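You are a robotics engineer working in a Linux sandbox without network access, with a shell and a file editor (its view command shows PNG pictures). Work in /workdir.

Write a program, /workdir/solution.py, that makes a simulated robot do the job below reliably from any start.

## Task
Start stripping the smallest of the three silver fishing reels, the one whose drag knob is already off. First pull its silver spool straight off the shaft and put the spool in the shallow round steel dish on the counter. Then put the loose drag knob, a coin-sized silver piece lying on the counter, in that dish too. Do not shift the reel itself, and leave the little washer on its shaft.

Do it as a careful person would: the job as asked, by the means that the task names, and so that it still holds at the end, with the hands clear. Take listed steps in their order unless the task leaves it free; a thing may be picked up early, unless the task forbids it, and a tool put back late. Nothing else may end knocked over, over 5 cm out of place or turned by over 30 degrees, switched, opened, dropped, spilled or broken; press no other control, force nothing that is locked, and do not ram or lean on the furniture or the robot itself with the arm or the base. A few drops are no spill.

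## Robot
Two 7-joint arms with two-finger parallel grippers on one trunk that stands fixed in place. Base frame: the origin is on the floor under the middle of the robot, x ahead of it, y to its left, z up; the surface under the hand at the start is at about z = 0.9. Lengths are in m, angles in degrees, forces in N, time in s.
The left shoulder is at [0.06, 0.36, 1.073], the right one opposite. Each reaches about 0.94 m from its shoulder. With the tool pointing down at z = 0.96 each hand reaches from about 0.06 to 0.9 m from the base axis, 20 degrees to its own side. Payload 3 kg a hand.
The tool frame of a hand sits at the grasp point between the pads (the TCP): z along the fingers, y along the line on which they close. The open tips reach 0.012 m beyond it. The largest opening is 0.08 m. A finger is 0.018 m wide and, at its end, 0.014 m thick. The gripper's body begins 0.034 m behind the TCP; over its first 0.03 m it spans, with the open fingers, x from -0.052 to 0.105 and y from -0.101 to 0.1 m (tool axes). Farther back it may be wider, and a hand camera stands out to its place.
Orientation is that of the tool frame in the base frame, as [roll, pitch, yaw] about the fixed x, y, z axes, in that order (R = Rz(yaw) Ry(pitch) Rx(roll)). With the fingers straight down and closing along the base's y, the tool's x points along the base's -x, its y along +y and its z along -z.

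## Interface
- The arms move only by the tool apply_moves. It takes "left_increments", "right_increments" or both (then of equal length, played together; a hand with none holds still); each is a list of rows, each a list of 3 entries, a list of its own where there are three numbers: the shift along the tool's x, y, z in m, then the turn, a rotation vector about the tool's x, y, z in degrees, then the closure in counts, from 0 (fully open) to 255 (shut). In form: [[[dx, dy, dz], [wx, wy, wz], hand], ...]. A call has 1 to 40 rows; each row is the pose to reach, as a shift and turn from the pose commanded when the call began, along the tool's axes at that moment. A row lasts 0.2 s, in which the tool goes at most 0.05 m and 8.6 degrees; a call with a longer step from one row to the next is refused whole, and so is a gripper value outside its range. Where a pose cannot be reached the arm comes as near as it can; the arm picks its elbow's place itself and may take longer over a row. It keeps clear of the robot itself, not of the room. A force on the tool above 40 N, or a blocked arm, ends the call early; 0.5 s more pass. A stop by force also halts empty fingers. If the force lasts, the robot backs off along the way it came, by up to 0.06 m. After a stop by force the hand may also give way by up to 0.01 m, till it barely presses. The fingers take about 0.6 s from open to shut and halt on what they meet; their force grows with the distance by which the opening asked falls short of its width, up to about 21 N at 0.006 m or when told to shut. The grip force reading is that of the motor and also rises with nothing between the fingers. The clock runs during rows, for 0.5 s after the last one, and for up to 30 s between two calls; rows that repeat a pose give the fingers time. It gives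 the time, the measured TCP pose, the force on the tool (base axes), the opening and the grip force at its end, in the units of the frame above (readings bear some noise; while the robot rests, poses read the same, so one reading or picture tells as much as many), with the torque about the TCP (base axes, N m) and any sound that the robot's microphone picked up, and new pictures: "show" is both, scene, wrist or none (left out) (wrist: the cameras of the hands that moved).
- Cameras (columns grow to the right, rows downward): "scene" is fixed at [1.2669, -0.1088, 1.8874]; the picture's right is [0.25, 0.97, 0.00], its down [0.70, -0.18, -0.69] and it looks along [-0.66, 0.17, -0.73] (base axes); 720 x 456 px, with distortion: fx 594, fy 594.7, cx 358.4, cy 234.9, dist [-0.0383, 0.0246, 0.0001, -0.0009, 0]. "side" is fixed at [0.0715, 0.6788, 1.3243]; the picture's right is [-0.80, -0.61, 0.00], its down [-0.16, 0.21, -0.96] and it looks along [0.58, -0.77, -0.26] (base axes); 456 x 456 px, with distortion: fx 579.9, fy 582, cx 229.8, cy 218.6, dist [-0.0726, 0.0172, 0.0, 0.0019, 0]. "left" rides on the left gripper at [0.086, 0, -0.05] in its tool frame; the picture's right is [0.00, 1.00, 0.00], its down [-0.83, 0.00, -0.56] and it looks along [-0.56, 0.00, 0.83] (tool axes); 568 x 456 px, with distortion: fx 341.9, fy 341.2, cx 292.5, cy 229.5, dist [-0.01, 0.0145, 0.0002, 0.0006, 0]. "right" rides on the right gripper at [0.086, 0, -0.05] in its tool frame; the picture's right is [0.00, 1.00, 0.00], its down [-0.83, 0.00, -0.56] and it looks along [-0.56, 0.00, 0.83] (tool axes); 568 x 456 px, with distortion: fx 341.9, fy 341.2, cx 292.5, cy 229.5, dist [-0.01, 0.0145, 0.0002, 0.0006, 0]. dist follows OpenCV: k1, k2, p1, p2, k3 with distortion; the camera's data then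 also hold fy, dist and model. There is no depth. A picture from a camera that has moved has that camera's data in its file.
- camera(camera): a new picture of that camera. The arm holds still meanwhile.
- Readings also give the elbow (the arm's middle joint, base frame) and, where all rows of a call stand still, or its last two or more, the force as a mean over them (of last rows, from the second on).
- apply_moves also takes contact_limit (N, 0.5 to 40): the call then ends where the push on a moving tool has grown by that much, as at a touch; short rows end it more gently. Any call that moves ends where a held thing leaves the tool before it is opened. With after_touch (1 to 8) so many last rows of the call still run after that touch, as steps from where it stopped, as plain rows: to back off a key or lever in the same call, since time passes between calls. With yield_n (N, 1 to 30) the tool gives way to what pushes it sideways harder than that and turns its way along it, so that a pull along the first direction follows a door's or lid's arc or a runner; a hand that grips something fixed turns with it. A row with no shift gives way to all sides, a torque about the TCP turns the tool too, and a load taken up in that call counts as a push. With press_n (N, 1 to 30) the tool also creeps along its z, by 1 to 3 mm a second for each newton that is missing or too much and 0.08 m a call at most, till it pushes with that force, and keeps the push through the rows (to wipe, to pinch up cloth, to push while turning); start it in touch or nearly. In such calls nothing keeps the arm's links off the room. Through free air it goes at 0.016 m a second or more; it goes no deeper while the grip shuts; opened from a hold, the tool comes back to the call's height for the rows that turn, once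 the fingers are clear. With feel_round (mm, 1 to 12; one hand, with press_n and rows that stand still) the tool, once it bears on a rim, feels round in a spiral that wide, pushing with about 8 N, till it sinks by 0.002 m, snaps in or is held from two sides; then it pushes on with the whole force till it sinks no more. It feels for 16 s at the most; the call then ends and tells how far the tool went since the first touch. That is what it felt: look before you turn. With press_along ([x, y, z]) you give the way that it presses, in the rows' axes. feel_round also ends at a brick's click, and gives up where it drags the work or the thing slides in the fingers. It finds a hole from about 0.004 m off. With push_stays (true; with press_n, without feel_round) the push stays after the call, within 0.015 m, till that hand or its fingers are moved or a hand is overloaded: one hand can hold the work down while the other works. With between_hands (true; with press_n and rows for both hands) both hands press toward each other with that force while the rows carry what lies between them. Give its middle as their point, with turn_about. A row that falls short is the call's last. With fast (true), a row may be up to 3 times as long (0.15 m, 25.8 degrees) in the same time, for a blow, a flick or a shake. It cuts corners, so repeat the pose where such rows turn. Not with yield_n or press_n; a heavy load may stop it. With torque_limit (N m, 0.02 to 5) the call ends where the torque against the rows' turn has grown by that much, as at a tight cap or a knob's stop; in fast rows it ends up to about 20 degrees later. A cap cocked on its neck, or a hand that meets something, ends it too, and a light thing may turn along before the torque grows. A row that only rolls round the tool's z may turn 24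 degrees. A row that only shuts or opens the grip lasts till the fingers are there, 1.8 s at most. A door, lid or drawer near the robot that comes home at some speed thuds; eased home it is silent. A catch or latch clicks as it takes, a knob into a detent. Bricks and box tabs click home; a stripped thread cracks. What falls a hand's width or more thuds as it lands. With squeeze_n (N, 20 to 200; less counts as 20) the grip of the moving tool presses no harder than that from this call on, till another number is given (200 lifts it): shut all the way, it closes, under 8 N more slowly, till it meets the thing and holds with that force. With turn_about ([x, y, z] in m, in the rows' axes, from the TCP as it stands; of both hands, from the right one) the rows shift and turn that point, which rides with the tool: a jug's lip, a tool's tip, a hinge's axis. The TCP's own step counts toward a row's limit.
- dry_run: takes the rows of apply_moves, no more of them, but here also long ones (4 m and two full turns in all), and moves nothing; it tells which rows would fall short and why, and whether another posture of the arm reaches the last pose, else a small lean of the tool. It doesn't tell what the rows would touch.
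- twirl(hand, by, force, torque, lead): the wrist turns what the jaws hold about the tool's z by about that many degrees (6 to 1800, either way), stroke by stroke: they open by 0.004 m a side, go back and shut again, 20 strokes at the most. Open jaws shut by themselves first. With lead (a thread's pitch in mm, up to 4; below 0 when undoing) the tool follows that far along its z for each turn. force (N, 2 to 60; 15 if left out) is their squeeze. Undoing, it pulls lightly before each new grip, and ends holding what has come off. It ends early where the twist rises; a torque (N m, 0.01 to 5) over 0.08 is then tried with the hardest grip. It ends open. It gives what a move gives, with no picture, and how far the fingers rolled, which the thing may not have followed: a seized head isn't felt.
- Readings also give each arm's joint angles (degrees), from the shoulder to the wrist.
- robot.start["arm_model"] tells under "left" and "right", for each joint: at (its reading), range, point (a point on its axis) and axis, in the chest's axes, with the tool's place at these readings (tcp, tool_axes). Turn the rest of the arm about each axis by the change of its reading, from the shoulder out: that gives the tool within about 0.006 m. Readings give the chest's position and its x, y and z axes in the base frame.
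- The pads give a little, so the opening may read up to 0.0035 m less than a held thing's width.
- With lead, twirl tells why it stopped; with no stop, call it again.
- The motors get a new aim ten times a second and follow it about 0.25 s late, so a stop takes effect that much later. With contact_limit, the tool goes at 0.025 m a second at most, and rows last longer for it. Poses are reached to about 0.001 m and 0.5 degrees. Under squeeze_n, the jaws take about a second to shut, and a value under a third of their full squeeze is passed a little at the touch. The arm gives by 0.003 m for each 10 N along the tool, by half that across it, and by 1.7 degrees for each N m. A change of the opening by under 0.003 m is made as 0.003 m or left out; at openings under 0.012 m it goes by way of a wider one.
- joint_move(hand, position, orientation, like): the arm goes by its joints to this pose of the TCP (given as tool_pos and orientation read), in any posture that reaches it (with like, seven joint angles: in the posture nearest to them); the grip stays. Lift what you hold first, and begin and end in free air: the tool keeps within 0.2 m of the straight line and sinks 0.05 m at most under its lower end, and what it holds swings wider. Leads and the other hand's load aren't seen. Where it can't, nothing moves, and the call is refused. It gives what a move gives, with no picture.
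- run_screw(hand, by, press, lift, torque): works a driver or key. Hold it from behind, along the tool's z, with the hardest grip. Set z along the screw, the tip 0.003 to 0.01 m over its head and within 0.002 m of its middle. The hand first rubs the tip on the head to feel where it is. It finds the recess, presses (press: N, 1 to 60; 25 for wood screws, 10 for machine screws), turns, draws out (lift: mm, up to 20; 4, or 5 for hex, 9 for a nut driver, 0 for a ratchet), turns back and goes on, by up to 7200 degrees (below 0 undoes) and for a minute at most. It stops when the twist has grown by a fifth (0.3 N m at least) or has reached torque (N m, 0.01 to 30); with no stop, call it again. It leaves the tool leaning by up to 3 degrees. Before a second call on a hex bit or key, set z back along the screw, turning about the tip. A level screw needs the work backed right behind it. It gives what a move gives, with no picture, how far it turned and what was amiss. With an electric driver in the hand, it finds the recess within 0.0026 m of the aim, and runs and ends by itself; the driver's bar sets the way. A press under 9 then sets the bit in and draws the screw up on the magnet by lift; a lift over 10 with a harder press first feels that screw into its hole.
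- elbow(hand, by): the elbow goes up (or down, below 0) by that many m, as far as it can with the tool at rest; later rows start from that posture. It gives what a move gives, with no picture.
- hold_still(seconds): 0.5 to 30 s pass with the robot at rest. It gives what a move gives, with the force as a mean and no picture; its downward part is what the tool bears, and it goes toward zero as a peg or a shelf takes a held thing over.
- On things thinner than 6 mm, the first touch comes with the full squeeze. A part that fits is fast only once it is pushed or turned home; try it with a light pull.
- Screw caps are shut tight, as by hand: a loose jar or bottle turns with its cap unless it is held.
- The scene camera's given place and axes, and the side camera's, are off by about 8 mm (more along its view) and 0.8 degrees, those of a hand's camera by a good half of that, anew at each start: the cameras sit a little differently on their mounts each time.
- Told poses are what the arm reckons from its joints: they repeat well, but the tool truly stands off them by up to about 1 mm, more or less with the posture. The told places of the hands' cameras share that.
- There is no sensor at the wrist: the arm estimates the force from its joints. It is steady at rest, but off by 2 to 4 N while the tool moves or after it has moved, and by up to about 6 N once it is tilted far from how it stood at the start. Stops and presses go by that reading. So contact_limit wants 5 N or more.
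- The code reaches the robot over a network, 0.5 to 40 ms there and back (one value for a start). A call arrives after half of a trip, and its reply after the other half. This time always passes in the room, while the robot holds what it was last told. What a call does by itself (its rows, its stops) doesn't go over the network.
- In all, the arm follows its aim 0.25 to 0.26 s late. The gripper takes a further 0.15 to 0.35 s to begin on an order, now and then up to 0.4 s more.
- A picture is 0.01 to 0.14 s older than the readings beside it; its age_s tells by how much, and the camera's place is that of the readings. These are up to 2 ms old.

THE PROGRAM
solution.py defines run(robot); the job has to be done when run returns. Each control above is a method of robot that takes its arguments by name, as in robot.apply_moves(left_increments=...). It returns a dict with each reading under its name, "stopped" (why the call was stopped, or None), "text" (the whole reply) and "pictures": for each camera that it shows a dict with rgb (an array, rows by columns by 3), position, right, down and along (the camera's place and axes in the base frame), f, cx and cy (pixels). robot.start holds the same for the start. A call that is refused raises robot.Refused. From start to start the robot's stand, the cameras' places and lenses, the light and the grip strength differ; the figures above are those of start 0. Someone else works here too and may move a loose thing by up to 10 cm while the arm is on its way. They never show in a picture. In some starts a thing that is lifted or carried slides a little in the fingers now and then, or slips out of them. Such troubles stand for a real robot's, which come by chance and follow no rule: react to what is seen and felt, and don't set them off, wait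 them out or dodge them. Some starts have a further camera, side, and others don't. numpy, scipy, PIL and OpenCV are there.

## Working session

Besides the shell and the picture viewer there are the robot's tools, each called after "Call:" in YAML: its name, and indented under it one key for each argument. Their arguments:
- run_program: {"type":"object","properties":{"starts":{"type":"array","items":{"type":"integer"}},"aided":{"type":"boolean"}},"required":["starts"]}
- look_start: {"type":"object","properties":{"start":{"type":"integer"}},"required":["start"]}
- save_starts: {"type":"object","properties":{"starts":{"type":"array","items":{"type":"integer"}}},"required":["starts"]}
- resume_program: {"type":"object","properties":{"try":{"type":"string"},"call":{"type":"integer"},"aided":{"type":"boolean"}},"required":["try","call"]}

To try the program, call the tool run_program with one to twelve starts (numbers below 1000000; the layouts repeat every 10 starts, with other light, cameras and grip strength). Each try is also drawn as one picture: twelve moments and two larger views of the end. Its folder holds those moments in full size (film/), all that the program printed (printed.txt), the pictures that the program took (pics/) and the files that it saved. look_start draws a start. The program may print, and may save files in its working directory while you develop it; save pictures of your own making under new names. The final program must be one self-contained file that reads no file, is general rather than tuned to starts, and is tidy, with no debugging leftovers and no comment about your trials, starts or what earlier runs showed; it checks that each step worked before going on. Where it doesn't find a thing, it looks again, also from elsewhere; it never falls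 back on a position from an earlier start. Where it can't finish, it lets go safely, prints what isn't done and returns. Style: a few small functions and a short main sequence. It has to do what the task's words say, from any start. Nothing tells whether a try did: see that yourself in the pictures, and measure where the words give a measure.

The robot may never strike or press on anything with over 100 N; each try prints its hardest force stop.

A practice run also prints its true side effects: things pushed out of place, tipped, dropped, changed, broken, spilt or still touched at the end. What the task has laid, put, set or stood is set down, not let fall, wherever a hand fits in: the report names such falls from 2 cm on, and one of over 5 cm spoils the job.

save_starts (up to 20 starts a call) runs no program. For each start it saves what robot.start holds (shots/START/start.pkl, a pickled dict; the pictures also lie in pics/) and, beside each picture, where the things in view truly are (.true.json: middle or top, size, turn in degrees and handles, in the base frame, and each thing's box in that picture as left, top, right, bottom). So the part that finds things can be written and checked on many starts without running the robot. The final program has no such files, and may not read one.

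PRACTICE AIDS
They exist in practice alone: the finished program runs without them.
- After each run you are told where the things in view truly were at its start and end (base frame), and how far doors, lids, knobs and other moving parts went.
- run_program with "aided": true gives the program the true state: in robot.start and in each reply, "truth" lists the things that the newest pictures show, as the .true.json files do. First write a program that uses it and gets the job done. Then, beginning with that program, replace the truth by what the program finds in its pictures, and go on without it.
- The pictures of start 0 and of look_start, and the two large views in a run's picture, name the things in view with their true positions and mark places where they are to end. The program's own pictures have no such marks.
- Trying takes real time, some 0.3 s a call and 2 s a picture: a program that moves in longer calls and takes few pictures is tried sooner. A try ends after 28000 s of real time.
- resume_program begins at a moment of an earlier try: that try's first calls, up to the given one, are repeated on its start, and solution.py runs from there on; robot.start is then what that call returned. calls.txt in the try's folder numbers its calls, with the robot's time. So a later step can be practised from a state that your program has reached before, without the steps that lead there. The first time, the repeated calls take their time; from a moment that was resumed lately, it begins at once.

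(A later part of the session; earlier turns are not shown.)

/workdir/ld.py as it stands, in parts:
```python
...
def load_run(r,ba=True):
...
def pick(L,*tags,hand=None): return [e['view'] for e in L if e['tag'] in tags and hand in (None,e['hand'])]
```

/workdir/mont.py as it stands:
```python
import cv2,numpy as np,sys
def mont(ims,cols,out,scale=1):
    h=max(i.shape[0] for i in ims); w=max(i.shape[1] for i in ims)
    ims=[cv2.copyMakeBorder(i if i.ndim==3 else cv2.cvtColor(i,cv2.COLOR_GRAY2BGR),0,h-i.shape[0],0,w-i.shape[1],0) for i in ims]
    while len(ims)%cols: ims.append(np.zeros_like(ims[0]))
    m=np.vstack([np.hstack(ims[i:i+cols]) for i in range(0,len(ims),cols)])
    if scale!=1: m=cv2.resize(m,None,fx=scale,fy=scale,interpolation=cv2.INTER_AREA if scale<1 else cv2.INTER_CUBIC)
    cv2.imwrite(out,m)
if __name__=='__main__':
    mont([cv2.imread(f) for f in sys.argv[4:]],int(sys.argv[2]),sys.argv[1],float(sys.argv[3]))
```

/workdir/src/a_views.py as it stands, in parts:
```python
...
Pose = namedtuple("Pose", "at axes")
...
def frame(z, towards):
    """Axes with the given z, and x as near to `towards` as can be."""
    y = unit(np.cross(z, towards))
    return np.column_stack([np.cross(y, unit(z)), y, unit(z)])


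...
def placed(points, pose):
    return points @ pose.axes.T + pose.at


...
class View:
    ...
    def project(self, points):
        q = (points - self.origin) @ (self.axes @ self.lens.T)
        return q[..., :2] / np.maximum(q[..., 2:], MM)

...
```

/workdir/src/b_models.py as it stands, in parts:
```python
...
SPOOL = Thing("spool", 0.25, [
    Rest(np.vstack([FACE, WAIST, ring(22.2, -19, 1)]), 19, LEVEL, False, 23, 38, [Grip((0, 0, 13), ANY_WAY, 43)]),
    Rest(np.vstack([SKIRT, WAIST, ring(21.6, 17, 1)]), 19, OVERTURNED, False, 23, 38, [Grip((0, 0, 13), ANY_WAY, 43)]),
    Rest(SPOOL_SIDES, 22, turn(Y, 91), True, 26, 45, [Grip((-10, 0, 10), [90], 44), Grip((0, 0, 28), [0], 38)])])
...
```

```bash
cd /workdir; cat src/c_relief.py src/d_arm.py
```

```text
# ---------------------------------------------------------------- what stands on the counter

def detail(view):
    """Fine texture at half size with even contrast, and whether it is in sight."""
    fine = cv2.GaussianBlur(view.light, (0, 0), 1.0) - cv2.GaussianBlur(view.light, (0, 0), 3.5)
    fine *= view.clear / np.sqrt(cv2.GaussianBlur(fine * fine, (0, 0), 5) + 0.02 ** 2)
    return fine[::2, ::2].copy()


def depth_points(view, others, details):
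    """The points that one picture shows, by sweeping a level plane until the other pictures agree."""
    def to_pixels(v, level):
        return np.diag([0.5, 0.5, 1]) @ v.lens @ v.axes.T @ np.column_stack([X, Y, level * Z - v.origin])

    own = details[view]
    levels = view.origin[2] - 1 / np.linspace(1 / 0.12, 1 / 1.3, 130)
    scores = np.zeros((len(levels),) + own.shape, np.float32)
    for score, level in zip(scores, levels):
        back = np.linalg.inv(to_pixels(view, level))
        for other in others:
            score += cv2.warpPerspective(details[other], to_pixels(other, level) @ back, own.shape[::-1],
                                         flags=cv2.INTER_LINEAR | cv2.WARP_INVERSE_MAP)
        score[:] = cv2.GaussianBlur(score * own, (0, 0), 2.0) / len(others)
    rows, columns = np.nonzero(scores.max(0) > 0.2)
    rays = view.rays(2 * np.column_stack([columns, rows]))
    return view.origin + rays * ((levels[scores.argmax(0)[rows, columns]] - view.origin[2]) / rays[:, 2])[:, None]


def relief(views):
    """The tops of what stands on the counter, as points on which at least three pictures agree."""
    details = {view: detail(view) for view in views}
    cell, low = 4 * MM, np.append(AREA[0], COUNTER - 0.02)
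    votes = np.zeros(((np.append(AREA[1], COUNTER + 0.2) - low) / cell).astype(int))
    for view in views:
        others = sorted(views, key=lambda v: np.linalg.norm(v.origin - view.origin))[1:6]
        cells = ((depth_points(view, others, details) - low) // cell).astype(int)
        mine = np.zeros(votes.shape, bool)
        mine[tuple(cells[((cells >= 0) & (cells < votes.shape)).all(1)].T)] = True
        mine[..., 1:] |= mine[..., :-1]
        votes += mine
    labels, _ = ndimage.label(votes >= 3, np.ones((3, 3, 3)))
    solid = (labels > 0) & (np.bincount(labels.ravel())[labels] >= 12)
    columns = np.argwhere(solid.any(2))
    tops = (solid * np.arange(solid.shape[2])).max(2)[tuple(columns.T)]
    return low + (np.column_stack([columns, tops]) + [0.5, 0.5, 0]) * cell


def spots_under(tops, height):
    """Places over the counter with a patch of tops round them at about this height."""
    spots = spots_round()
    level = cKDTree(tops[abs(tops[:, 2] - height) < 14 * MM, :2])
    return spots[level.query_ball_point(spots, 22 * MM, return_length=True) >= 20]


# ---------------------------------------------------------------- room for the hands

HAND = np.array([[[-22, -102, -60], [22, 102, -34]], [[-32, -102, -110], [32, 102, -50]],
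                 [[-52, -18, -110], [-20, 18, -34]], [[68, -18, -110], [106, 18, -34]]]) * MM


def clearances(pose, boxes, points):
    """For each box of a hand in this pose, its distance from the nearest of the points."""
    near = (points[np.linalg.norm(points - pose.at, axis=1) < 0.17] - pose.at) @ pose.axes
    outside = np.maximum(boxes.min(1)[:, None] - near, near - boxes.max(1)[:, None]).clip(0)
    return np.linalg.norm(outside, axis=2).min(1, initial=0.05)


def crowding(pose, boxes, points):
    return ((5 * MM / (clearances(pose, boxes, points) + MM)) ** 2).sum()


def bulk(found):
    """Points on the top and the side of the room that a thing takes up."""
    rest = found.rest
    rings = [ring(rest.radius * r, rest.top * h - rest.height) for r, h in ((1, 1), (0.5, 1), (1, 0.6), (1, 0.3))]
    return found.pose.at + np.vstack(rings)[:, 0]


def apart(a, b):
    """The level distance between points."""
    return np.linalg.norm((a - b)[..., :2], axis=-1)


# ---------------------------------------------------------------- arms

# What a hand holds, in the tool frame: the box round it, the middle of its underside, and which way is up.
Load = namedtuple("Load", "box base up")
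ABOVE_ALL = COUNTER + 0.19      # fingers at this height pass over everything on the counter
OPEN, RELEASE = 0.08, 0.009     # the widest opening, and how much wider a hand opens to let go


def upright(at, yaw=0.0, lean=0.0):
    """Fingers down; the camera on the robot's side at yaw 0; lean tips the fingers away from the camera."""
    return Pose(np.array(at, float), turn(Z, yaw) @ turn(Y, -lean) @ frame(-Z, -X))


def shifted(pose, by):
    return Pose(pose.at + by, pose.axes)


def raised(pose, height):
    return shifted(pose, max(height - pose.at[2], 0) * Z)


def angle(a, b):
    return np.degrees(Rotation.from_matrix(a.axes.T @ b.axes).magnitude())


def between(a, b, pace):
    """Poses on the straight way from a to b, one for each row."""
    spin = Rotation.from_matrix(a.axes.T @ b.axes).as_rotvec(degrees=True)
    count = int(max(np.linalg.norm(b.at - a.at) / pace, angle(a, b) / 8)) + 1
    return [Pose(a.at + (b.at - a.at) * t, a.axes @ turn(spin, t)) for t in np.arange(1, count + 1) / count]


class Arm:
    def __init__(self, robot, side):
        self.robot, self.side = robot, side
        self.sign = 1 if side == "left" else -1
        self.closure, self.load = 0, None
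        self.note(robot.start)
        self.eye = eye_from_pads(robot.start["pictures"][side], self.pose, self.gap)

    def note(self, reply):
        axes = Rotation.from_euler("xyz", reply[self.side + "_orientation"], degrees=True).as_matrix()
        self.pose = Pose(np.array(reply[self.side + "_tool_pos"]), axes)
        self.gap = reply[self.side + "_finger_gap"]
        if self.gap < 3 * MM or "left the tool" in (reply["stopped"] or ""):
            self.load = None

    def boxes(self):
        """Boxes round the fingers and what they hold."""
        return np.array([*finger_boxes(self.gap)] + ([self.load.box] if self.load else []))

    def look(self, hide_load=True):
        picture = self.robot.camera(camera=self.side)["pictures"][self.side]
        return View(picture, self.pose, self.eye, self.boxes() if hide_load else finger_boxes(self.gap))

    def rows(self, poses):
        at, axes = self.pose
        spins = [Rotation.from_matrix(axes.T @ pose.axes).as_rotvec(degrees=True) for pose in poses]
        return {self.side + "_increments": [[((pose.at - at) @ axes).tolist(), spin.tolist(), self.closure]
                                            for pose, spin in zip(poses, spins)]}

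    def reaches(self, *poses):
        try:
            return "fall short" not in self.robot.dry_run(**self.rows(poses))["text"]
        except self.robot.Refused:
            return False

    def move(self, *poses, pace=0.04, **options):
        """Go straight from pose to pose. True if the hand got there and nothing stopped it."""
        way = [step for a, b in zip((self.pose,) + poses, poses) for step in between(a, b, pace)] + [poses[-1]]
        for i in range(0, len(way), 40):
            reply = self.robot.apply_moves(**self.rows(way[i:i + 40]), **options)
            self.note(reply)
            if reply["stopped"]:
                return False
        return np.linalg.norm(self.pose.at - poses[-1].at) < 5 * MM

    def creep(self, pose, limit=8):
        """Go slowly, and stop at a touch."""
        return self.move(pose, pace=4 * MM, contact_limit=limit)

    def touch_down(self, pose):
        """Feel for the surface that the hand or its load should meet at this pose."""
        if self.pose.at[2] < pose.at[2] + 9 * MM or self.creep(shifted(pose, 8 * MM * Z)):
            self.move(shifted(pose, -7 * MM * Z), pace=2 * MM, contact_limit=6)

    def travel(self, pose):
        """Go up, across above everything, and down."""
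        return self.move(raised(self.pose, ABOVE_ALL), raised(pose, ABOVE_ALL), pose)

    def looks_from(self, *poses, from_above=True):
        views = []
        for pose in poses:
            (self.travel if from_above and not views else self.move)(pose)
            views.append(self.look())
        return views

    def park(self):
        home = upright([0.45, 0.38 * self.sign, COUNTER + 0.3])
        return self.travel(home) or self.move(home)

    def jaws(self, opening):
        self.closure = round(255 * (1 - min(opening / OPEN, 1)))
        for _ in range(2):
            reply = self.robot.apply_moves(**self.rows([self.pose]))
            self.note(reply)
            if not reply["stopped"]:
                break

    def shut_on(self, width):
        """Shut the fingers. True if they hold something about this wide."""
        self.jaws(0)
        return abs(self.gap - width) < min(4 * MM, 0.6 * width)

    def release(self):
        self.load = None
        self.jaws(self.gap + RELEASE)
```

```bash
cd /workdir; cat src/e_bench.py
```

```text
# ---------------------------------------------------------------- the counter as a whole

class Bench:
    """The two arms, and what they last saw of the counter."""

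    def __init__(self, robot):
        self.arms = [Arm(robot, "left"), Arm(robot, "right")]
        self.floor = COUNTER
        self.surveys = 0
        self.views = self.tops = self.dish = None
        self.contents = {}

    def survey(self):
        """Picture the whole counter with both hands, from other sides each time. True if the dish shows."""
        for arm in self.arms:
            arm.park()
            arm.jaws(OPEN)
        self.views = [view for arm in self.arms for view in self.sweep(arm, yaw=(0, 30, 60)[self.surveys % 3])]
        self.surveys += 1
        self.tops = relief(self.views)
        dish = best_match(self.views, DISH, spots_round(), self.floor)
        if dish:
            self.dish, self.contents = self.grounded(dish), {}
        return bool(dish)

    def sweep(self, arm, yaw):
        views = []
        for x, y in zip(itertools.cycle((0.55, 0.66, 0.48, 0.60, 0.40)), np.linspace(0.38, 0.02, 10)):
            arm.move(upright([x, y * arm.sign, COUNTER + 0.29], -yaw * arm.sign, -12))
            views.append(arm.look())
        arm.park()
        if not self.surveys:
            arm.eye = eye_from_features(views, arm.eye)
        return views

    def spot(self, thing):
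        """A thing in the last survey, or None. A tall one must show in the relief as well."""
        top = max(rest.top for rest in thing.rests) * MM
        if top > 0.03:
            spots = spots_under(self.tops, self.floor + top - 5 * MM)
        else:
            spots = spots_like_disc(self.views, thing.rests[0].radius - 1, self.floor + 7 * MM)
        return best_match(self.views, thing, spots, self.floor)

    def first_outside(self, things):
        """Survey, and return the first of the things that is not in the dish with its match, or None."""
        for _ in range(3):
            missing = DISH
            for thing in things if self.survey() else ():
                missing, found = thing, self.spot(thing)
                if not found:
                    break
                if apart(found.pose.at, self.dish.pose.at) > DISH_FLOOR_RADIUS + (8 - found.rest.radius) * MM:
                    return thing, found
                self.contents[thing.name] = found
            if len(self.contents) == len(things):
                return None
        raise GiveUp(f"the {missing.name} was not found")

    def grounded(self, found):
        """The same match, standing exactly on the counter."""
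        at = np.append(found.pose.at[:2], self.floor + found.rest.height * MM)
        return found._replace(pose=Pose(at, found.pose.axes))

    def forget(self, point, radius):
        """Clear the relief round a point."""
        self.tops = self.tops[apart(self.tops, point) > radius]

    def obstacles(self):
        """Points that the hands keep off. The dish mirrors too much for the relief, so its shape stands in."""
        tops = self.tops[(self.tops[:, 2] > self.floor + 6 * MM) & (apart(self.tops, self.dish.pose.at) > 0.075)]
        return np.vstack([tops, self.dish.pose.at + DISH_WALL, *map(bulk, self.contents.values())])

    def dish_is_at(self, found):
        """Take note of where the dish now is. True if that is where it was."""
        shift = (found.pose.at - self.dish.pose.at) * [1, 1, 0]
        self.forget(self.dish.pose.at, 0.075)
        self.dish = found._replace(pose=shifted(self.dish.pose, shift))
        self.contents = {name: c._replace(pose=shifted(c.pose, shift)) for name, c in self.contents.items()}
        return np.linalg.norm(shift) < 4 * MM


def still_there(views, thing, found, share=0.8):
    """The thing matched anew, if it shows where it was with this share of its least score; else None."""
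    again = refine(views, found.rest, found.pose)
    stayed = apart(again.pose.at, found.pose.at) < 5 * MM
    return again if stayed and again.score >= share * thing.least_score else None


# ---------------------------------------------------------------- pulling the spool

def facing_spool(reel, height, x=0, y=0):
    """The pulling hand, in line with the shaft at this height (mm) over the spool's middle."""
    return Pose(placed(np.array([x, y, height]) * MM, reel), reel.axes @ frame(-Z, Y))


def at_foot(reel, back):
    """The steadying hand, this far (mm) short of pinching the reel's foot plate."""
    axes = reel.axes @ turn(X, -5) @ frame(-Y, Z)
    return Pose(placed(np.array([71.5, 0, -13]) * MM, reel) - (8 + back) * MM * axes[:, 2], axes)


def cast_roles(bench, reel):
    """The arm that pulls and the arm that steadies the reel."""
    for puller, holder in (bench.arms, bench.arms[::-1]):
        if (puller.reaches(facing_spool(reel, 120), facing_spool(reel, 7))
                and holder.reaches(at_foot(reel, 80), at_foot(reel, 0))):
            return puller, holder
    raise GiveUp("the hands do not reach the reel")


def steady_reel(puller, holder, reel):
    """Pinch the foot plate, so that the pull doesn't lift the reel. Returns the reel, or None if that failed."""
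    puller.jaws(56 * MM)
    holder.jaws(24 * MM)
    views = puller.looks_from(facing_spool(reel.pose, 120, y=-50), facing_spool(reel.pose, 90, x=40),
                              facing_spool(reel.pose, 90, x=-30))
    reel = still_there(views, REEL, reel)
    reel = reel and still_there(views + holder.looks_from(at_foot(reel.pose, 80)), REEL, reel)
    if not reel:
        return None
    if (holder.move(at_foot(reel.pose, 25)) and holder.creep(at_foot(reel.pose, 0))
            and still_there([puller.look()], REEL, reel) and holder.shut_on(2.5 * MM)):
        return reel
    let_reel_go(holder)
    return None


def let_reel_go(holder):
    holder.jaws(20 * MM)
    holder.move(shifted(holder.pose, -0.07 * holder.pose.axes[:, 2]), pace=0.02)
    holder.park()


def take_hold_of_reel(bench):
    """Find the reel and steady it. Returns the pulling arm, the steadying arm and the reel."""
    for _ in range(4):
        _, reel = bench.first_outside([REEL])
        puller, holder = cast_roles(bench, reel.pose)
        reel = steady_reel(puller, holder, reel)
        if reel:
            bench.floor = reel.pose.at[2] - reel.rest.height * MM
            bench.dish = bench.grounded(bench.dish)
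            bench.tops = np.vstack([bench.tops, placed(reel.rest.outline[:, 0], reel.pose)])
            return puller, holder, reel.pose
    raise GiveUp("the reel could not be steadied")


def spool_on_shaft(puller, reel):
    """Where to aim at the spool, whether it sits on the shaft or hangs on its tip; None if it does neither."""
    puller.jaws(56 * MM)
    views = puller.looks_from(facing_spool(reel, 90, x=-30), facing_spool(reel, 75, x=15), from_above=False)
    spool = loose_spool(views, reel, range(-20, 21, 4), range(-32, 5, 4), range(0, 41, 4),
                        range(-10, 41, 10), range(-50, 51, 10))
    if not spool:
        return None
    askew = np.degrees(np.arcsin(spool.axes[:, 2] @ reel.axes[:, 0]))
    return Pose(spool.at, reel.axes @ turn(Y, np.clip(askew, -15, 15) if abs(askew) > 5 else 0))


def spool_load(spool, hand):
    """The spool, in this pose, as the load of a hand."""
    held = Pose((spool.at - hand.at) @ hand.axes, hand.axes.T @ spool.axes)
    rims = placed(np.vstack([ring(23, 20), ring(23, -20)])[:, 0], held)
    return Load(np.array([rims.min(0), rims.max(0)]), placed(-20 * MM * Z, held), held.axes[:, 2])


def draw_spool(puller, spool, reel):
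    """Take the spool by its lip and skirt, with one finger inside the bail, and draw it well clear of the shaft."""
    clear = facing_spool(Pose(spool.at, reel.axes), 75 - (spool.at - reel.at) @ reel.axes[:, 2] / MM)
    if puller.move(facing_spool(spool, 45)) and puller.creep(facing_spool(spool, 26)):
        puller.jaws(49 * MM)
        if puller.creep(facing_spool(spool, 7)) and puller.shut_on(43 * MM):
            puller.load = spool_load(spool, facing_spool(spool, 7))
            if puller.creep(clear, limit=20) and puller.load:
                return True
    puller.load = None
    puller.jaws(49 * MM)
    puller.move(shifted(puller.pose, -0.03 * puller.pose.axes[:, 2]), facing_spool(reel, 85), pace=0.01)
    return False


def take_aside(puller, reel):
    """Bring the spool upright beside the reel, and see whether it has slid in the fingers."""
    aside = placed(np.array([140, 0, 65]) * MM, reel)
    puller.move(Pose(aside, frame(-Z, puller.pose.axes[:, 0] - X)), pace=0.025)
    if puller.load:
        gripped = Pose(placed(7 * MM * Z, puller.pose), puller.pose.axes @ frame(-Z, Y))
        seen = loose_spool([puller.look(hide_load=False)], gripped, [0], range(-24, 9, 4), range(-24, 5, 4),
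                           range(-60, 61, 10), [0])
        puller.load = spool_load(seen or gripped, puller.pose)


def pull_spool(bench):
    """Take the spool off the reel. Returns the arm that pulled; its hand is empty if the spool got away."""
    puller, holder, reel = take_hold_of_reel(bench)
    try:
        for _ in range(6):
            spool = spool_on_shaft(puller, reel)
            if not spool or draw_spool(puller, spool, reel):
                break
        else:
            raise GiveUp("the spool does not come off the shaft")
    finally:
        let_reel_go(holder)
    if puller.load:
        take_aside(puller, reel)
    return puller


# ---------------------------------------------------------------- picking up

def grasp_pose(found, grip, yaw, lean):
    """The hand's pose for a grip. A leaning hand works with the lower corners of its fingertips."""
    tips = found.pose.at + (found.pose.axes @ found.rest.axes.T @ grip.tips - found.rest.height * Z) * MM
    axes = upright(tips, yaw, lean).axes
    return Pose(tips - axes @ [6 * MM * np.sign(lean), 0, 12 * MM], axes)


def grasp_yaws(found, grip):
    """The hand's yaws for a grip, as far as the wrist turns."""
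    yaws = (bearing(found.pose.axes @ found.rest.axes.T @ X) + np.add.outer(grip.bearings, [90, 270]).ravel() + 180) % 360 - 180
    return yaws[(yaws > -150) & (yaws < 135)]


def plan_grasp(bench, found):
    """The arm, grip, yaw and lean that take a thing with the most room to spare; or None."""
    points, choices = bench.obstacles(), []
    for grip in found.rest.grips:
        boxes = np.concatenate([finger_boxes((grip.width + 12) * MM), HAND])
        for yaw, lean in itertools.product(grasp_yaws(found, grip), (0, 12, -12, -25)):
            pose = grasp_pose(found, grip, yaw, lean)
            cost = crowding(pose, boxes, points) + abs(lean) / 40 + abs(yaw) / 600
            for arm in bench.arms:
                stretch = 0.3 * apart(pose.at, 0.36 * arm.sign * Y) + 0.05 * (yaw * arm.sign > 0)
                choices.append((cost + stretch, arm, grip, yaw, lean))
    for _, arm, grip, yaw, lean in sorted(choices, key=lambda choice: choice[0]):
        pose = grasp_pose(found, grip, yaw, lean)
        if arm.reaches(raised(pose, ABOVE_ALL), shifted(pose, -5 * MM * Z)):
            return arm, grip, yaw, lean
    return None


def load_of(found, pose):
    """A resting thing as the load of a hand in this pose."""
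    base = (found.pose.at - found.rest.height * MM * Z - pose.at) @ pose.axes
    corners = np.vstack([(bulk(found) - pose.at) @ pose.axes, base])
    return Load(np.array([corners.min(0), corners.max(0)]), base, Z @ pose.axes)


def pick_up(bench, thing, found):
    """Pick a thing off the counter. Returns the arm that went for it; its hand is empty if that failed."""
    found = bench.grounded(found)
    bench.forget(found.pose.at, (found.rest.radius + 9) * MM)
    plan = plan_grasp(bench, found)
    if not plan:
        raise GiveUp(f"no hand reaches the {thing.name}")
    arm, grip, yaw, lean = plan
    arm.jaws((grip.width + 12) * MM)
    pose = grasp_pose(found, grip, yaw, lean)
    high = raised(pose, ABOVE_ALL - 0.03)
    views = arm.looks_from(shifted(high, -0.05 * X), high, shifted(pose, 0.05 * Z))
    found = still_there(views, thing, found, share=0.7)
    if not (found and still_there(views[-1:], thing, found, share=0.7)):
        return arm
    found = bench.grounded(found)
    pose = grasp_pose(found, grip, min(grasp_yaws(found, grip), key=lambda other: abs(other - yaw)), lean)
    (arm.creep if grip.tips[2] else arm.touch_down)(pose)
    if arm.pose.at[2] < pose.at[2] + 4 * MM and arm.shut_on(grip.width * MM):
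        arm.load = load_of(found, pose)
    else:
        arm.move(shifted(arm.pose, 3 * MM * Z))
        arm.jaws((grip.width + 12) * MM)
    return arm


# ---------------------------------------------------------------- carrying and setting down

def over_obstacles(corners, boxes, points):
    """The way through the corners, each pose lifted as far as it needs to be. Near its end it may pass closer."""
    way = [corners[0]] + [pose for a, b in zip(corners, corners[1:]) for pose in between(a, b, 0.02)]
    lifts = []
    for pose in way:
        margin = min(2 * MM + 0.1 * apart(pose.at, way[-1].at), 8 * MM)
        lifts.append(next((lift for lift in np.arange(0, 0.15, 4 * MM)
                           if clearances(shifted(pose, lift * Z), boxes, points).min() > margin), 0.15))
    steps = np.arange(len(way))
    lifts = (lifts - 0.015 * (abs(steps[:, None] - steps) - 1).clip(0)).max(1)
    return [shifted(pose, lift * Z) for pose, lift in zip(way, lifts)]


def carry(bench, arm, goal):
    """Take the load to just over a pose by the lowest way, so that it would not fall far."""
    points, boxes = bench.obstacles(), np.concatenate([arm.boxes(), HAND])
    end = shifted(goal, 0.025 * Z)
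    start = Pose(np.append(arm.pose.at[:2], end.at[2]), arm.pose.axes)
    detours = [[]] + [[shifted(end, way)] for way in ring(90, 0, count=12)[:, 0]]
    ways = [over_obstacles([start, *detour, end], boxes, points) for detour in detours]
    return arm.move(*min(ways, key=lambda way: sum(pose.at[2] - end.at[2] + 0.015 for pose in way)), pace=0.03)


def plan_set_down(bench, arm, spots, spins):
    """The pose that rests the load on one of the spots with room to open the hand, turned by a spin; or None."""
    points = bench.obstacles()
    boxes = np.concatenate([finger_boxes(arm.gap + RELEASE), HAND, [arm.load.box]])
    level = Rotation.align_vectors(Z, arm.pose.axes @ arm.load.up)[0].as_matrix() @ arm.pose.axes
    choices = []
    for spot, spin in itertools.product(spots, spins):
        axes = turn(Z, spin) @ level
        pose = Pose(spot - axes @ arm.load.base, axes)
        choices.append((crowding(pose, boxes, points) + abs(spin) / 600 + 3 * apart(spot, arm.pose.at), pose))
    return next((pose for _, pose in sorted(choices, key=lambda choice: choice[0])[:60]
                 if arm.reaches(shifted(pose, 0.03 * Z), pose)), None)


def spots_in_dish(bench):
    """Places on the dish's floor, off its middle so that two things fit."""
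    radii = (24, 28, 32, 36) if bench.contents else (21,)
    return bench.dish.pose.at + DISH_FLOOR * Z + np.vstack([ring(radius, 0, count=12)[:, 0] for radius in radii])


def sight_dish(bench, arm):
    """The dish as the loaded hand sees it, from higher up if need be; or None."""
    spots = spots_round(bench.dish.pose.at, 0.13)
    for rise in (0, 0.05, 0.07):
        if rise:
            arm.move(shifted(arm.pose, rise * Z), pace=0.02)
        views = [arm.look()]
        found = still_there(views, DISH, bench.dish, share=1.1) or best_match(views, DISH, spots, bench.floor)
        if found:
            return found
    return None


def passes_rim(bench, arm, goal):
    """Lower the load past the dish's rim in short steps. False once it touches or the dish is not seen in place."""
    return all(arm.creep(shifted(goal, height * MM * Z)) and still_there([arm.look()], DISH, bench.dish)
               for height in (19, 13))


def put_in_dish(bench, arm):
    """Carry the load to the dish, following it if it is moved; lower the load until it touches, and let go."""
    sightings = 0
    for _ in range(6):
        goal = arm.load and plan_set_down(bench, arm, spots_in_dish(bench), range(-90, 91, 15))
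        dish = goal and carry(bench, arm, goal) and sight_dish(bench, arm)
        if not (dish and arm.load):
            break
        sightings = sightings + 1 if bench.dish_is_at(dish) else 0
        if sightings and (passes_rim(bench, arm, goal) or sightings > 1):
            arm.touch_down(goal)
            arm.release()
    put_aside(bench, arm)


def put_aside(bench, arm):
    """Put whatever the hand still holds down on a free part of the counter."""
    if arm.load:
        spots = grid(np.arange(0.35, 0.7, 0.03), np.arange(-0.3, 0.3, 0.03), [bench.floor])
        goal = plan_set_down(bench, arm, spots[apart(spots, bench.dish.pose.at) > 0.12], [0])
        height = bench.floor - (arm.pose.axes @ arm.load.base)[2]
        arm.touch_down(goal if goal and carry(bench, arm, goal) else arm.pose._replace(at=np.append(arm.pose.at[:2], height)))
        arm.release()


# ---------------------------------------------------------------- the job

def fill_dish(bench, things, arm):
    """Get the things into the dish in their order; `arm` may hold the first. Each survey checks the last step."""
    for _ in range(12):
        put_in_dish(bench, arm)
        outside = bench.first_outside(things)
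        if not outside:
            return
        arm = pick_up(bench, *outside)
    raise GiveUp("too many attempts failed")


def run(robot):
    bench = Bench(robot)
    try:
        fill_dish(bench, [SPOOL, KNOB], pull_spool(bench))
    except (GiveUp, robot.Refused) as trouble:
        for arm in bench.arms:
            put_aside(bench, arm)
        missing = [thing.name for thing in (SPOOL, KNOB) if thing.name not in bench.contents]
        print(f"Not done: {trouble}. Not seen in the dish: {' and '.join(missing)}.")
    for arm in bench.arms:
        arm.park()
```

```bash
cd /workdir; cat ld.py; cat u6.py; cat devlog.py; cat tr.sh; ls runs; ls runs/027_start4; ./tr.sh 027_start4
```

```text
import pickle,glob,time,sys,os,json
for _f in sorted(glob.glob('/workdir/src/[a-c]_*.py')): exec(open(_f).read())
from mont import mont
np.set_printoptions(precision=2,suppress=True,linewidth=170)
def tool_of(p):
    R=Rotation.from_matrix(np.column_stack([p['right'],p['down'],p['along']])).as_matrix()@EYE.axes.T
    return Pose(np.array(p['position'])-R@EYE.at,R)
def load_run(r,ba=True):
    L=pickle.load(open(r+'/log.pkl','rb')); M={}
    for e in L:
        if 'p' in e: t=Pose(e['p'],e['R'])
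        else:
            d=pickle.load(open('shots/%s/start.pkl'%r.split('start')[1],'rb')); h=e['hand']
            t=tool_of(e['pic']); t=Pose(t.at-tool_of(d['pictures'][h]).at+d[h+'_tool_pos'],t.axes)
        if e['hand'] not in M and e['gap']<0.07:
            d=pickle.load(open('shots/%s/start.pkl'%r.split('start')[1],'rb')); h=e['hand']; M[h]=eye_from_pads(d['pictures'][h],t,0.08)
        if e['hand'] not in M: M[e['hand']]=eye_from_pads(e['pic'],t,e['gap'])
        e['view']=View(e['pic'],t,M[e['hand']],e.get('boxes',finger_boxes(e['gap'])))
    for h in M:
        V=pick(L,'survey',hand=h)
        if ba and V:
            eye=eye_from_features(V,M[h])
            if ba=='v': print(h,Rotation.from_matrix(eye.axes@M[h].axes.T).as_rotvec(degrees=True))
            for e in L:
                if e['hand']==h: e['view'].mount(eye)
    return L
def pick(L,*tags,hand=None): return [e['view'] for e in L if e['tag'] in tags and hand in (None,e['hand'])]
from ld import *
def tr(e,name):
    for t in e['all'] or []:
        if t['name']==name: return t
def evid(items,rs,hs,mode):
    t=np.linspace(0,2*np.pi,48,endpoint=False); rad=np.c_[np.cos(t),np.sin(t),0*t]; tan=np.cross(Z,rad); S=N=0
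    for v,pose in items:
        P=placed(rs[None,:,None,None]*rad+hs[:,None,None,None]*Z,pose); T=np.broadcast_to(tan@pose.axes.T,P.shape)
        e=unit(v.origin-pose.at)@pose.axes
        w={'side':rad@e>0.05,'top':np.ones(48)*(e[2]>0.3),'far':(rad@e<0)*(e[2]>0.3),'under':np.ones(48)*(e[2]<-0.3),'ufar':(rad@e<0)*(e[2]<-0.3)}[mode]*1.0
        uv,a=v.heading(P,T); a=a*a; f=sample(v.edges(np.linalg.norm(v.origin-pose.at),0),uv)
        S=S+((f[...,0]*a.real+f[...,1]*a.imag)*w).sum(-1); N=N+(f[...,2]*w).sum(-1)
    return S/np.maximum(N,1)
def plot(e,rs,hs,S=4):
    im=cv2.applyColorMap(np.clip(e[::-1]/0.9*255,0,255).astype(np.uint8),cv2.COLORMAP_TURBO)
    im=cv2.resize(im,None,fx=S,fy=S,interpolation=0)
    for i,r in enumerate(rs):
        if abs(r*1e3/5-round(r*1e3/5))<1e-3: cv2.putText(im,'%d'%round(r*1e3),(i*S,12),0,0.4,(255,255,255)); im[14::4,i*S+2]=255
    for i,h in enumerate(hs[::-1]):
        if abs(h*1e3/5-round(h*1e3/5))<1e-3: cv2.putText(im,'%d'%round(h*1e3),(0,i*S),0,0.4,(255,255,255)); im[i*S+2,::4]=255
    return im
def peaks(e,rs,hs,n=8):
    m=(e==cv2.dilate(e,np.ones((7,7)))); i,j=np.nonzero(m); o=np.argsort(-e[i,j])[:n]
    return ' '.join(f'({rs[j[k]]*1e3:.1f},{hs[i[k]]*1e3:.1f}):{e[i[k],j[k]]:.2f}' for k in o)
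A=unit([-0.05,0.639,0.767]); Vv=unit(np.cross(np.cross(A,[0.17,0.762,-0.624]),A)); REELAX=np.column_stack([np.cross(A,Vv),-Vv,A])
def shift_of(r):
    n=int(r.split('start')[1])%10; return np.array([[0,0,0],[.05,.05,0],[.05,0,0]])[[0,1,2,0,1,2,0,1,2,0][n]]
if __name__=='__main__':
    sp=[];kn=[];di=[]
    for r in sorted(glob.glob('runs/00[78]*')):
        for e in load_run(r):
            v=e['view']; T=e['truth']
            if e['tag'] in('reel','foot far'): sp.append((v,Pose(np.array([0.672,0.0805,0.962])+shift_of(r),REELAX)))
            if e['tag'] in('placed','done') and T['spool']['tilt']<2 and 'spool' in e['seen']: sp.append((v,Pose(np.array(T['spool']['centre']),np.eye(3))))
            if e['tag'] in('knob far','knob near'): kn.append((v,Pose(np.array([.707,-.015,.9])+shift_of(r),np.eye(3))))
            if e['tag'] in('placed','spool held hover','knob held hover','survey'): di.append((v,Pose(np.r_[T['dish']['centre'][:2],.9],np.eye(3))))
    az=np.radians(125); ly=[(v,Pose(np.array([0.51,0.092,0.9222]),frame([np.cos(az),np.sin(az),-0.03],Z))) for v in pick(load_run('runs/010_start9'),'spool')]
    rs=np.arange(1,27,0.25)*1e-3; hs=np.arange(-22,22,0.25)*1e-3; ims=[]
    for it,mode in ((sp,'side'),(ly,'side'),(sp,'far')):
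        e=evid(it,rs,hs,mode); ims.append(plot(e,rs,hs)); print(mode,peaks(e,rs,hs))
    rs=np.arange(6,18,0.125)*1e-3; hs=np.arange(-2,8,0.125)*1e-3; k=[]
    for mode in ('side','far'):
        e=evid(kn,rs,hs,mode); k.append(plot(e,rs,hs)); print('knob',mode,peaks(e,rs,hs,4))
    ims.append(np.vstack(k))
    rs=np.arange(44,68,0.25)*1e-3; hs=np.arange(-2,24,0.25)*1e-3
    e=evid(di,rs,hs,'top'); ims.append(plot(e,rs,hs)); print('dish',peaks(e,rs,hs,4))
    mont(ims,5,'v/a.png',0.85)


import pickle, sys, time
LOG=[]; NOW=[0]
def _tag():
    names=[]; f=sys._getframe(2)
    while f: names.append(f.f_code.co_name); f=f.f_back
    if 'sweep' in names: return 'survey'
    return next(n for n in names if n not in ('looks_from','look','_look','w'))
def _look(self,hide_load=True):
    r=self.robot.camera(camera=self.side); p=r['pictures'][self.side]
    LOG.append(dict(tag=_tag(),hand=self.side,pic=p,gap=self.gap,p=self.pose.at,R=self.pose.axes,all=r.get('truth'),boxes=self.boxes(),t=NOW[0]))
    if not hide_load: LOG[-1]['boxes']=finger_boxes(self.gap)
    return View(p,self.pose,self.eye,LOG[-1]['boxes'])
Arm.look=_look
_note=Arm.note
def note(self,reply):
    had=self.load; _note(self,reply); NOW[0]=reply['time_s']
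    if reply['stopped'] and 'as much as was asked' not in reply['stopped']: out('STOP',reply['stopped'][:70],fm(self.pose))
    elif reply['stopped']: out('touch',fm(self.pose))
    elif had and not self.load: out('lost',fm(self.pose))
Arm.note=note
TRACE=open('trace.txt','w')
def out(*a): print(f'{NOW[0]:.0f}',*a,file=TRACE,flush=True)
np.set_printoptions(suppress=True)
def fm(x):
    if isinstance(x,Found): return f'{x.score:.2f}@{(x.pose.at*1e3).round(1)}'+(f'az{np.degrees(np.arctan2(x.pose.axes[1,2],x.pose.axes[0,2])):.0f}' if x.rest.directed else f'z{x.pose.axes[2,2]:.0f}')
    if isinstance(x,Pose): return f'{(x.at*1e3).round(1)}y{np.degrees(np.arctan2(-x.axes[1,0],-x.axes[0,0])):.0f}'
    if isinstance(x,Thing): return x.name
    if isinstance(x,Arm): return x.side
    if isinstance(x,Grip): return f'w{x.width}'
    if isinstance(x,tuple): return ' '.join(map(fm,x))
    return str(x)
def wrap(n):
    g=globals()[n]
    def w(*a,**k):
        r=g(*a,**k); extra=''
        if n=='still_there' and not r: extra=fm(refine(a[0],a[2].rest,a[2].pose))
        out(n,*[x.name for x in a if isinstance(x,Thing)],*([len(a[0])] if isinstance(a[0],list) else []),fm(r),extra); return r
    globals()[n]=w
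for n in 'best_match still_there spool_on_shaft draw_spool take_aside plan_grasp plan_set_down pick_up'.split(): wrap(n)
_shut=Arm.shut_on
def shut(self,w):
    r=_shut(self,w); out('shut',self.side,self.gap,fm(self.pose)); return r
Arm.shut_on=shut
_move=Arm.move
def move(self,*poses,**k):
    r=_move(self,*poses,**k)
    if not r and 'contact_limit' not in k: out('short',self.side,fm(self.pose),fm(poses[-1]))
    if len(poses)>4: out('carry z',[int(p.at[2]*1e3) for p in poses])
    return r
Arm.move=move
_run=run
def run(robot):
    if 'arm_model' in robot.start and robot.start['pictures']:
        for h in ('left','right'):
            s=robot.start; LOG.append(dict(tag='start',hand=h,pic=s['pictures'][h],gap=s[h+'_finger_gap'],p=np.array(s[h+'_tool_pos']),R=Rotation.from_euler('xyz',s[h+'_orientation'],degrees=True).as_matrix(),all=s.get('truth')))
    try: _run(robot)
    finally: pickle.dump(LOG,open('log.pkl','wb'))

_sl=spool_load
def spool_load(s,h):
    r=_sl(s,h); out('load',(r.base*1e3).round(0),r.up.round(2)); return r
#!/bin/bash
for r in "$@"; do echo "== $r"; grep -v "still_there knobless reel . 0\|still_there dish 1 0\|best_match dish 20 0\|pick_up\|spool_on_shaft \[\|draw_spool True\|shut right 0.00" runs/$r/trace.txt | python3 -c "
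import sys,re
o=[]
for l in sys.stdin:
    l=l.strip()
    if 'carry z' in l: z=eval(l[l.index('['):]); l=l[:l.index('[')]+f'{min(z)}-{max(z)} end{z[-4:]} n{len(z)}'
    l=re.sub(r'(\d\d)\.\d?',r'\1',l).replace('best_match','B').replace('still_there','S').replace('drag ','').replace('knobless ','').replace('plan_','').replace('  ',' ')
    o.append(l[:95])
print('; '.join(o))"; cat runs/$r/printed.txt; done
002_start0
003_start0
004_start0
005_start3
006_start3
007_start1
007_start2
008_start4
008_start5
008_start6
008_start7
008_start8
008_start9
009_start10
009_start18
010_start9
011_start6
012_start0
012_start2
012_start3
013_start2
013_start3
013_start5
013_start9
014_start3
015_start4
016_start3
017_start3
018_start0
018_start3
018_start4
019_start4
020_start0
021_start0
021_start3
021_start4
021_start7
022_start4
023_start4
024_start4
025_start4
026_start4
027_start4
calls.txt
film
film.png
log.pkl
pics
printed.txt
solution.py
trace.txt
== 027_start4
124 B reel 20 0.44@[721 131 961]az94; 149 spool_on_shaft None; 205 B spool 20 0.26@[682 188 920]az-139; 205 grasp left w38 -486800000000002 0; 236 S spool 3 0.29@[683 187 919]az-138; 236 S spool 1 0.32@[683 187 919]az-138; 241 shut left 0.0374 [682 186 940 ]y-48; 241 set_down [484 -31 944 ]y-48; 245 carry z 969-969 end[969, 969, 969, 969] n18; 251 touch [484 -32 945]y-48; 300 B spool 20 0.29@[483 -30 921]az-138
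```

```bash
cd /workdir; cat > x1.py <<'EOF'
from u6 import *
L=load_run('runs/027_start4')
for e in L:
    sp=[t for t in (e['all'] or []) if 'spool' in t['name']]
    print(e['tag'],e['hand'],round(e.get('t',0)),[(t['name'],t.get('middle') or t.get('centre'),t.get('tilt')) for t in sp][:1]) if e['tag']!='survey' or e is L[-1] else None
print([t for t in L[-1]['all'] if 'spool' in t['name']])
print(len(pick(L,'survey')))
EOF
python3 x1.py; cat mont.py; cat shim.py exp5.py par.py
```

```text
start left 0 [('small silver reel spool', [0.722, 0.131, 0.962], 40)]
start right 0 [('small silver reel spool', [0.722, 0.131, 0.962], 40)]
spool_on_shaft left 148 [('small silver reel spool', [0.682, 0.187, 0.921], 89)]
spool_on_shaft left 149 [('small silver reel spool', [0.682, 0.187, 0.921], 89)]
pick_up left 234 [('small silver reel spool', [0.682, 0.187, 0.921], 89)]
pick_up left 235 [('small silver reel spool', [0.682, 0.187, 0.921], 89)]
pick_up left 236 [('small silver reel spool', [0.682, 0.187, 0.921], 89)]
sight_dish left 245 [('small silver reel spool', [0.484, -0.03, 0.951], 92)]
<genexpr> left 247 [('small silver reel spool', [0.483, -0.03, 0.945], 92)]
<genexpr> left 248 [('small silver reel spool', [0.484, -0.03, 0.938], 92)]
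survey right 297 [('small silver reel spool', [0.483, -0.03, 0.925], 89)]
[{'name': 'small silver reel spool', 'centre': [0.483, -0.03, 0.925], 'size': [0.045, 0.044, 0.038], 'yaw': 128.0, 'tilt': 89, 'foot_top_z': [0.897, 0.954]}, {'name': 'bronze reel spool', 'centre': [0.682, 0.41, 0.98], 'size': [0.059, 0.057, 0.049], 'yaw': -93.0, 'tilt': 40, 'foot_top_z': [0.939, 1.021]}]
60
import cv2,numpy as np,sys
def mont(ims,cols,out,scale=1):
    h=max(i.shape[0] for i in ims); w=max(i.shape[1] for i in ims)
    ims=[cv2.copyMakeBorder(i if i.ndim==3 else cv2.cvtColor(i,cv2.COLOR_GRAY2BGR),0,h-i.shape[0],0,w-i.shape[1],0) for i in ims]
    while len(ims)%cols: ims.append(np.zeros_like(ims[0]))
    m=np.vstack([np.hstack(ims[i:i+cols]) for i in range(0,len(ims),cols)])
    if scale!=1: m=cv2.resize(m,None,fx=scale,fy=scale,interpolation=cv2.INTER_AREA if scale<1 else cv2.INTER_CUBIC)
    cv2.imwrite(out,m)
if __name__=='__main__':
    mont([cv2.imread(f) for f in sys.argv[4:]],int(sys.argv[2]),sys.argv[1],float(sys.argv[3]))

def resumed_bench(robot, run, closures):
    L=pickle.load(open('/workdir/runs/'+run+'/log.pkl','rb'))
    st=robot.start; pics=dict(st.get('pictures') or {})
    def init(self,robot,side):
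        self.robot,self.side=robot,side; self.sign=1 if side=='left' else -1; self.closure=closures[side]; self.load=None; self.note(robot.start)
        e=[e for e in L if e['hand']==side][0]; self.eye=eye_from_pads(e['pic'],Pose(e['p'],e['R']),e['gap'])
    Arm.__init__=init
    b=Bench(robot); b.views=[]
    for arm in b.arms:
        V=[View(e['pic'],Pose(e['p'],e['R']),arm.eye,e['boxes']) for e in L if e['hand']==arm.side and e['tag']=='survey'][:10]
        arm.eye=eye_from_features(V,arm.eye); b.views+=V
    b.surveys=1; b.tops=relief(b.views); b.dish=b.grounded(best_match(b.views,DISH,spots_round(),b.floor))
    LOG.extend(e for e in L[:22])
    return b
def with_bench(b):
    globals()['Bench']=lambda robot:b

def run(robot):
    b=resumed_bench(robot,'018_start4',dict(left=255,right=255)); with_bench(b)
    reel=b.spot(REEL).pose; reel=Pose(np.array([719.9,130.9,961.7])*MM,reel.axes)
    b.tops=np.vstack([b.tops,placed(REEL.rests[0].outline[:,0],reel)])
    globals()['take_hold_of_reel']=lambda bench:(b.arms[0],b.arms[1],reel)
    fd=fill_dish
    globals()['fill_dish']=lambda bench,things,arm:fd(bench,[SPOOL],arm)
    [b.arms[0].creep(facing_spool(reel,*d),limit=20) for d in DROP]; b.arms[0].jaws(56*MM)
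    if QUICK: globals()["put_aside"]=lambda *a:None; Arm.park=(lambda p: lambda self: self.load or p(self))(Arm.park)
    try: _run(robot)
    finally: pickle.dump(LOG,open('log.pkl','wb'))
_ps=put_in_dish
def put_in_dish(bench,arm):
    if QUICK: raise GiveUp("quick")
    _ps(bench,arm)
DROP=[]
QUICK=0
```

```bash
cd /workdir; cat > x2.py <<'EOF'
from u6 import *
L=load_run('runs/027_start4')
S=pick(L,'survey'); S2=S[20:40]; S3=S[40:60]
rest=SPOOL.rests[2]
az=np.radians(-138); 
p2=Pose(np.array([0.6825,0.187,0.921]),frame([np.cos(az),np.sin(az),-0.02],Z))
p3=Pose(np.array([0.483,-0.030,0.924]),frame([np.cos(az),np.sin(az),-0.02],Z))
ims=[]
def crop(v,p,draw):
    c=v.project(p.at); d=np.linalg.norm(v.origin-p.at); h=int(0.04*340/d)
    if not(h<c[0]<568-h and h<c[1]<456-h): return None
    im=cv2.getRectSubPix(v.rgb[...,::-1].copy(),(2*h,2*h),tuple(map(float,c))); s=160/(2*h)
    im=cv2.resize(im,(160,160),interpolation=cv2.INTER_CUBIC)
    if draw:
        o=rest.outline; P=placed(o[:,0],p); sh=(o[:,2]@p.axes.T)@(v.origin-p.at)>=0
        for q in ((v.project(P[sh])-c)*s+80): cv2.circle(im,tuple(np.int32(q)),1,(0,0,255),-1)
    return im
for V,p in ((S2,p2),(S3,p3)):
    a=[crop(v,p,0) for v in V]; a=[x for x in a if x is not None][:16]
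    while len(a)<16: a.append(np.zeros((160,160,3),np.uint8))
    ims+=a
mont(ims,8,'v/a.png')
pickle.dump((S2,S3),open('/tmp/ly.pkl','wb')) if 0 else None
EOF
python3 x2.py
```

```text
(no output)
```

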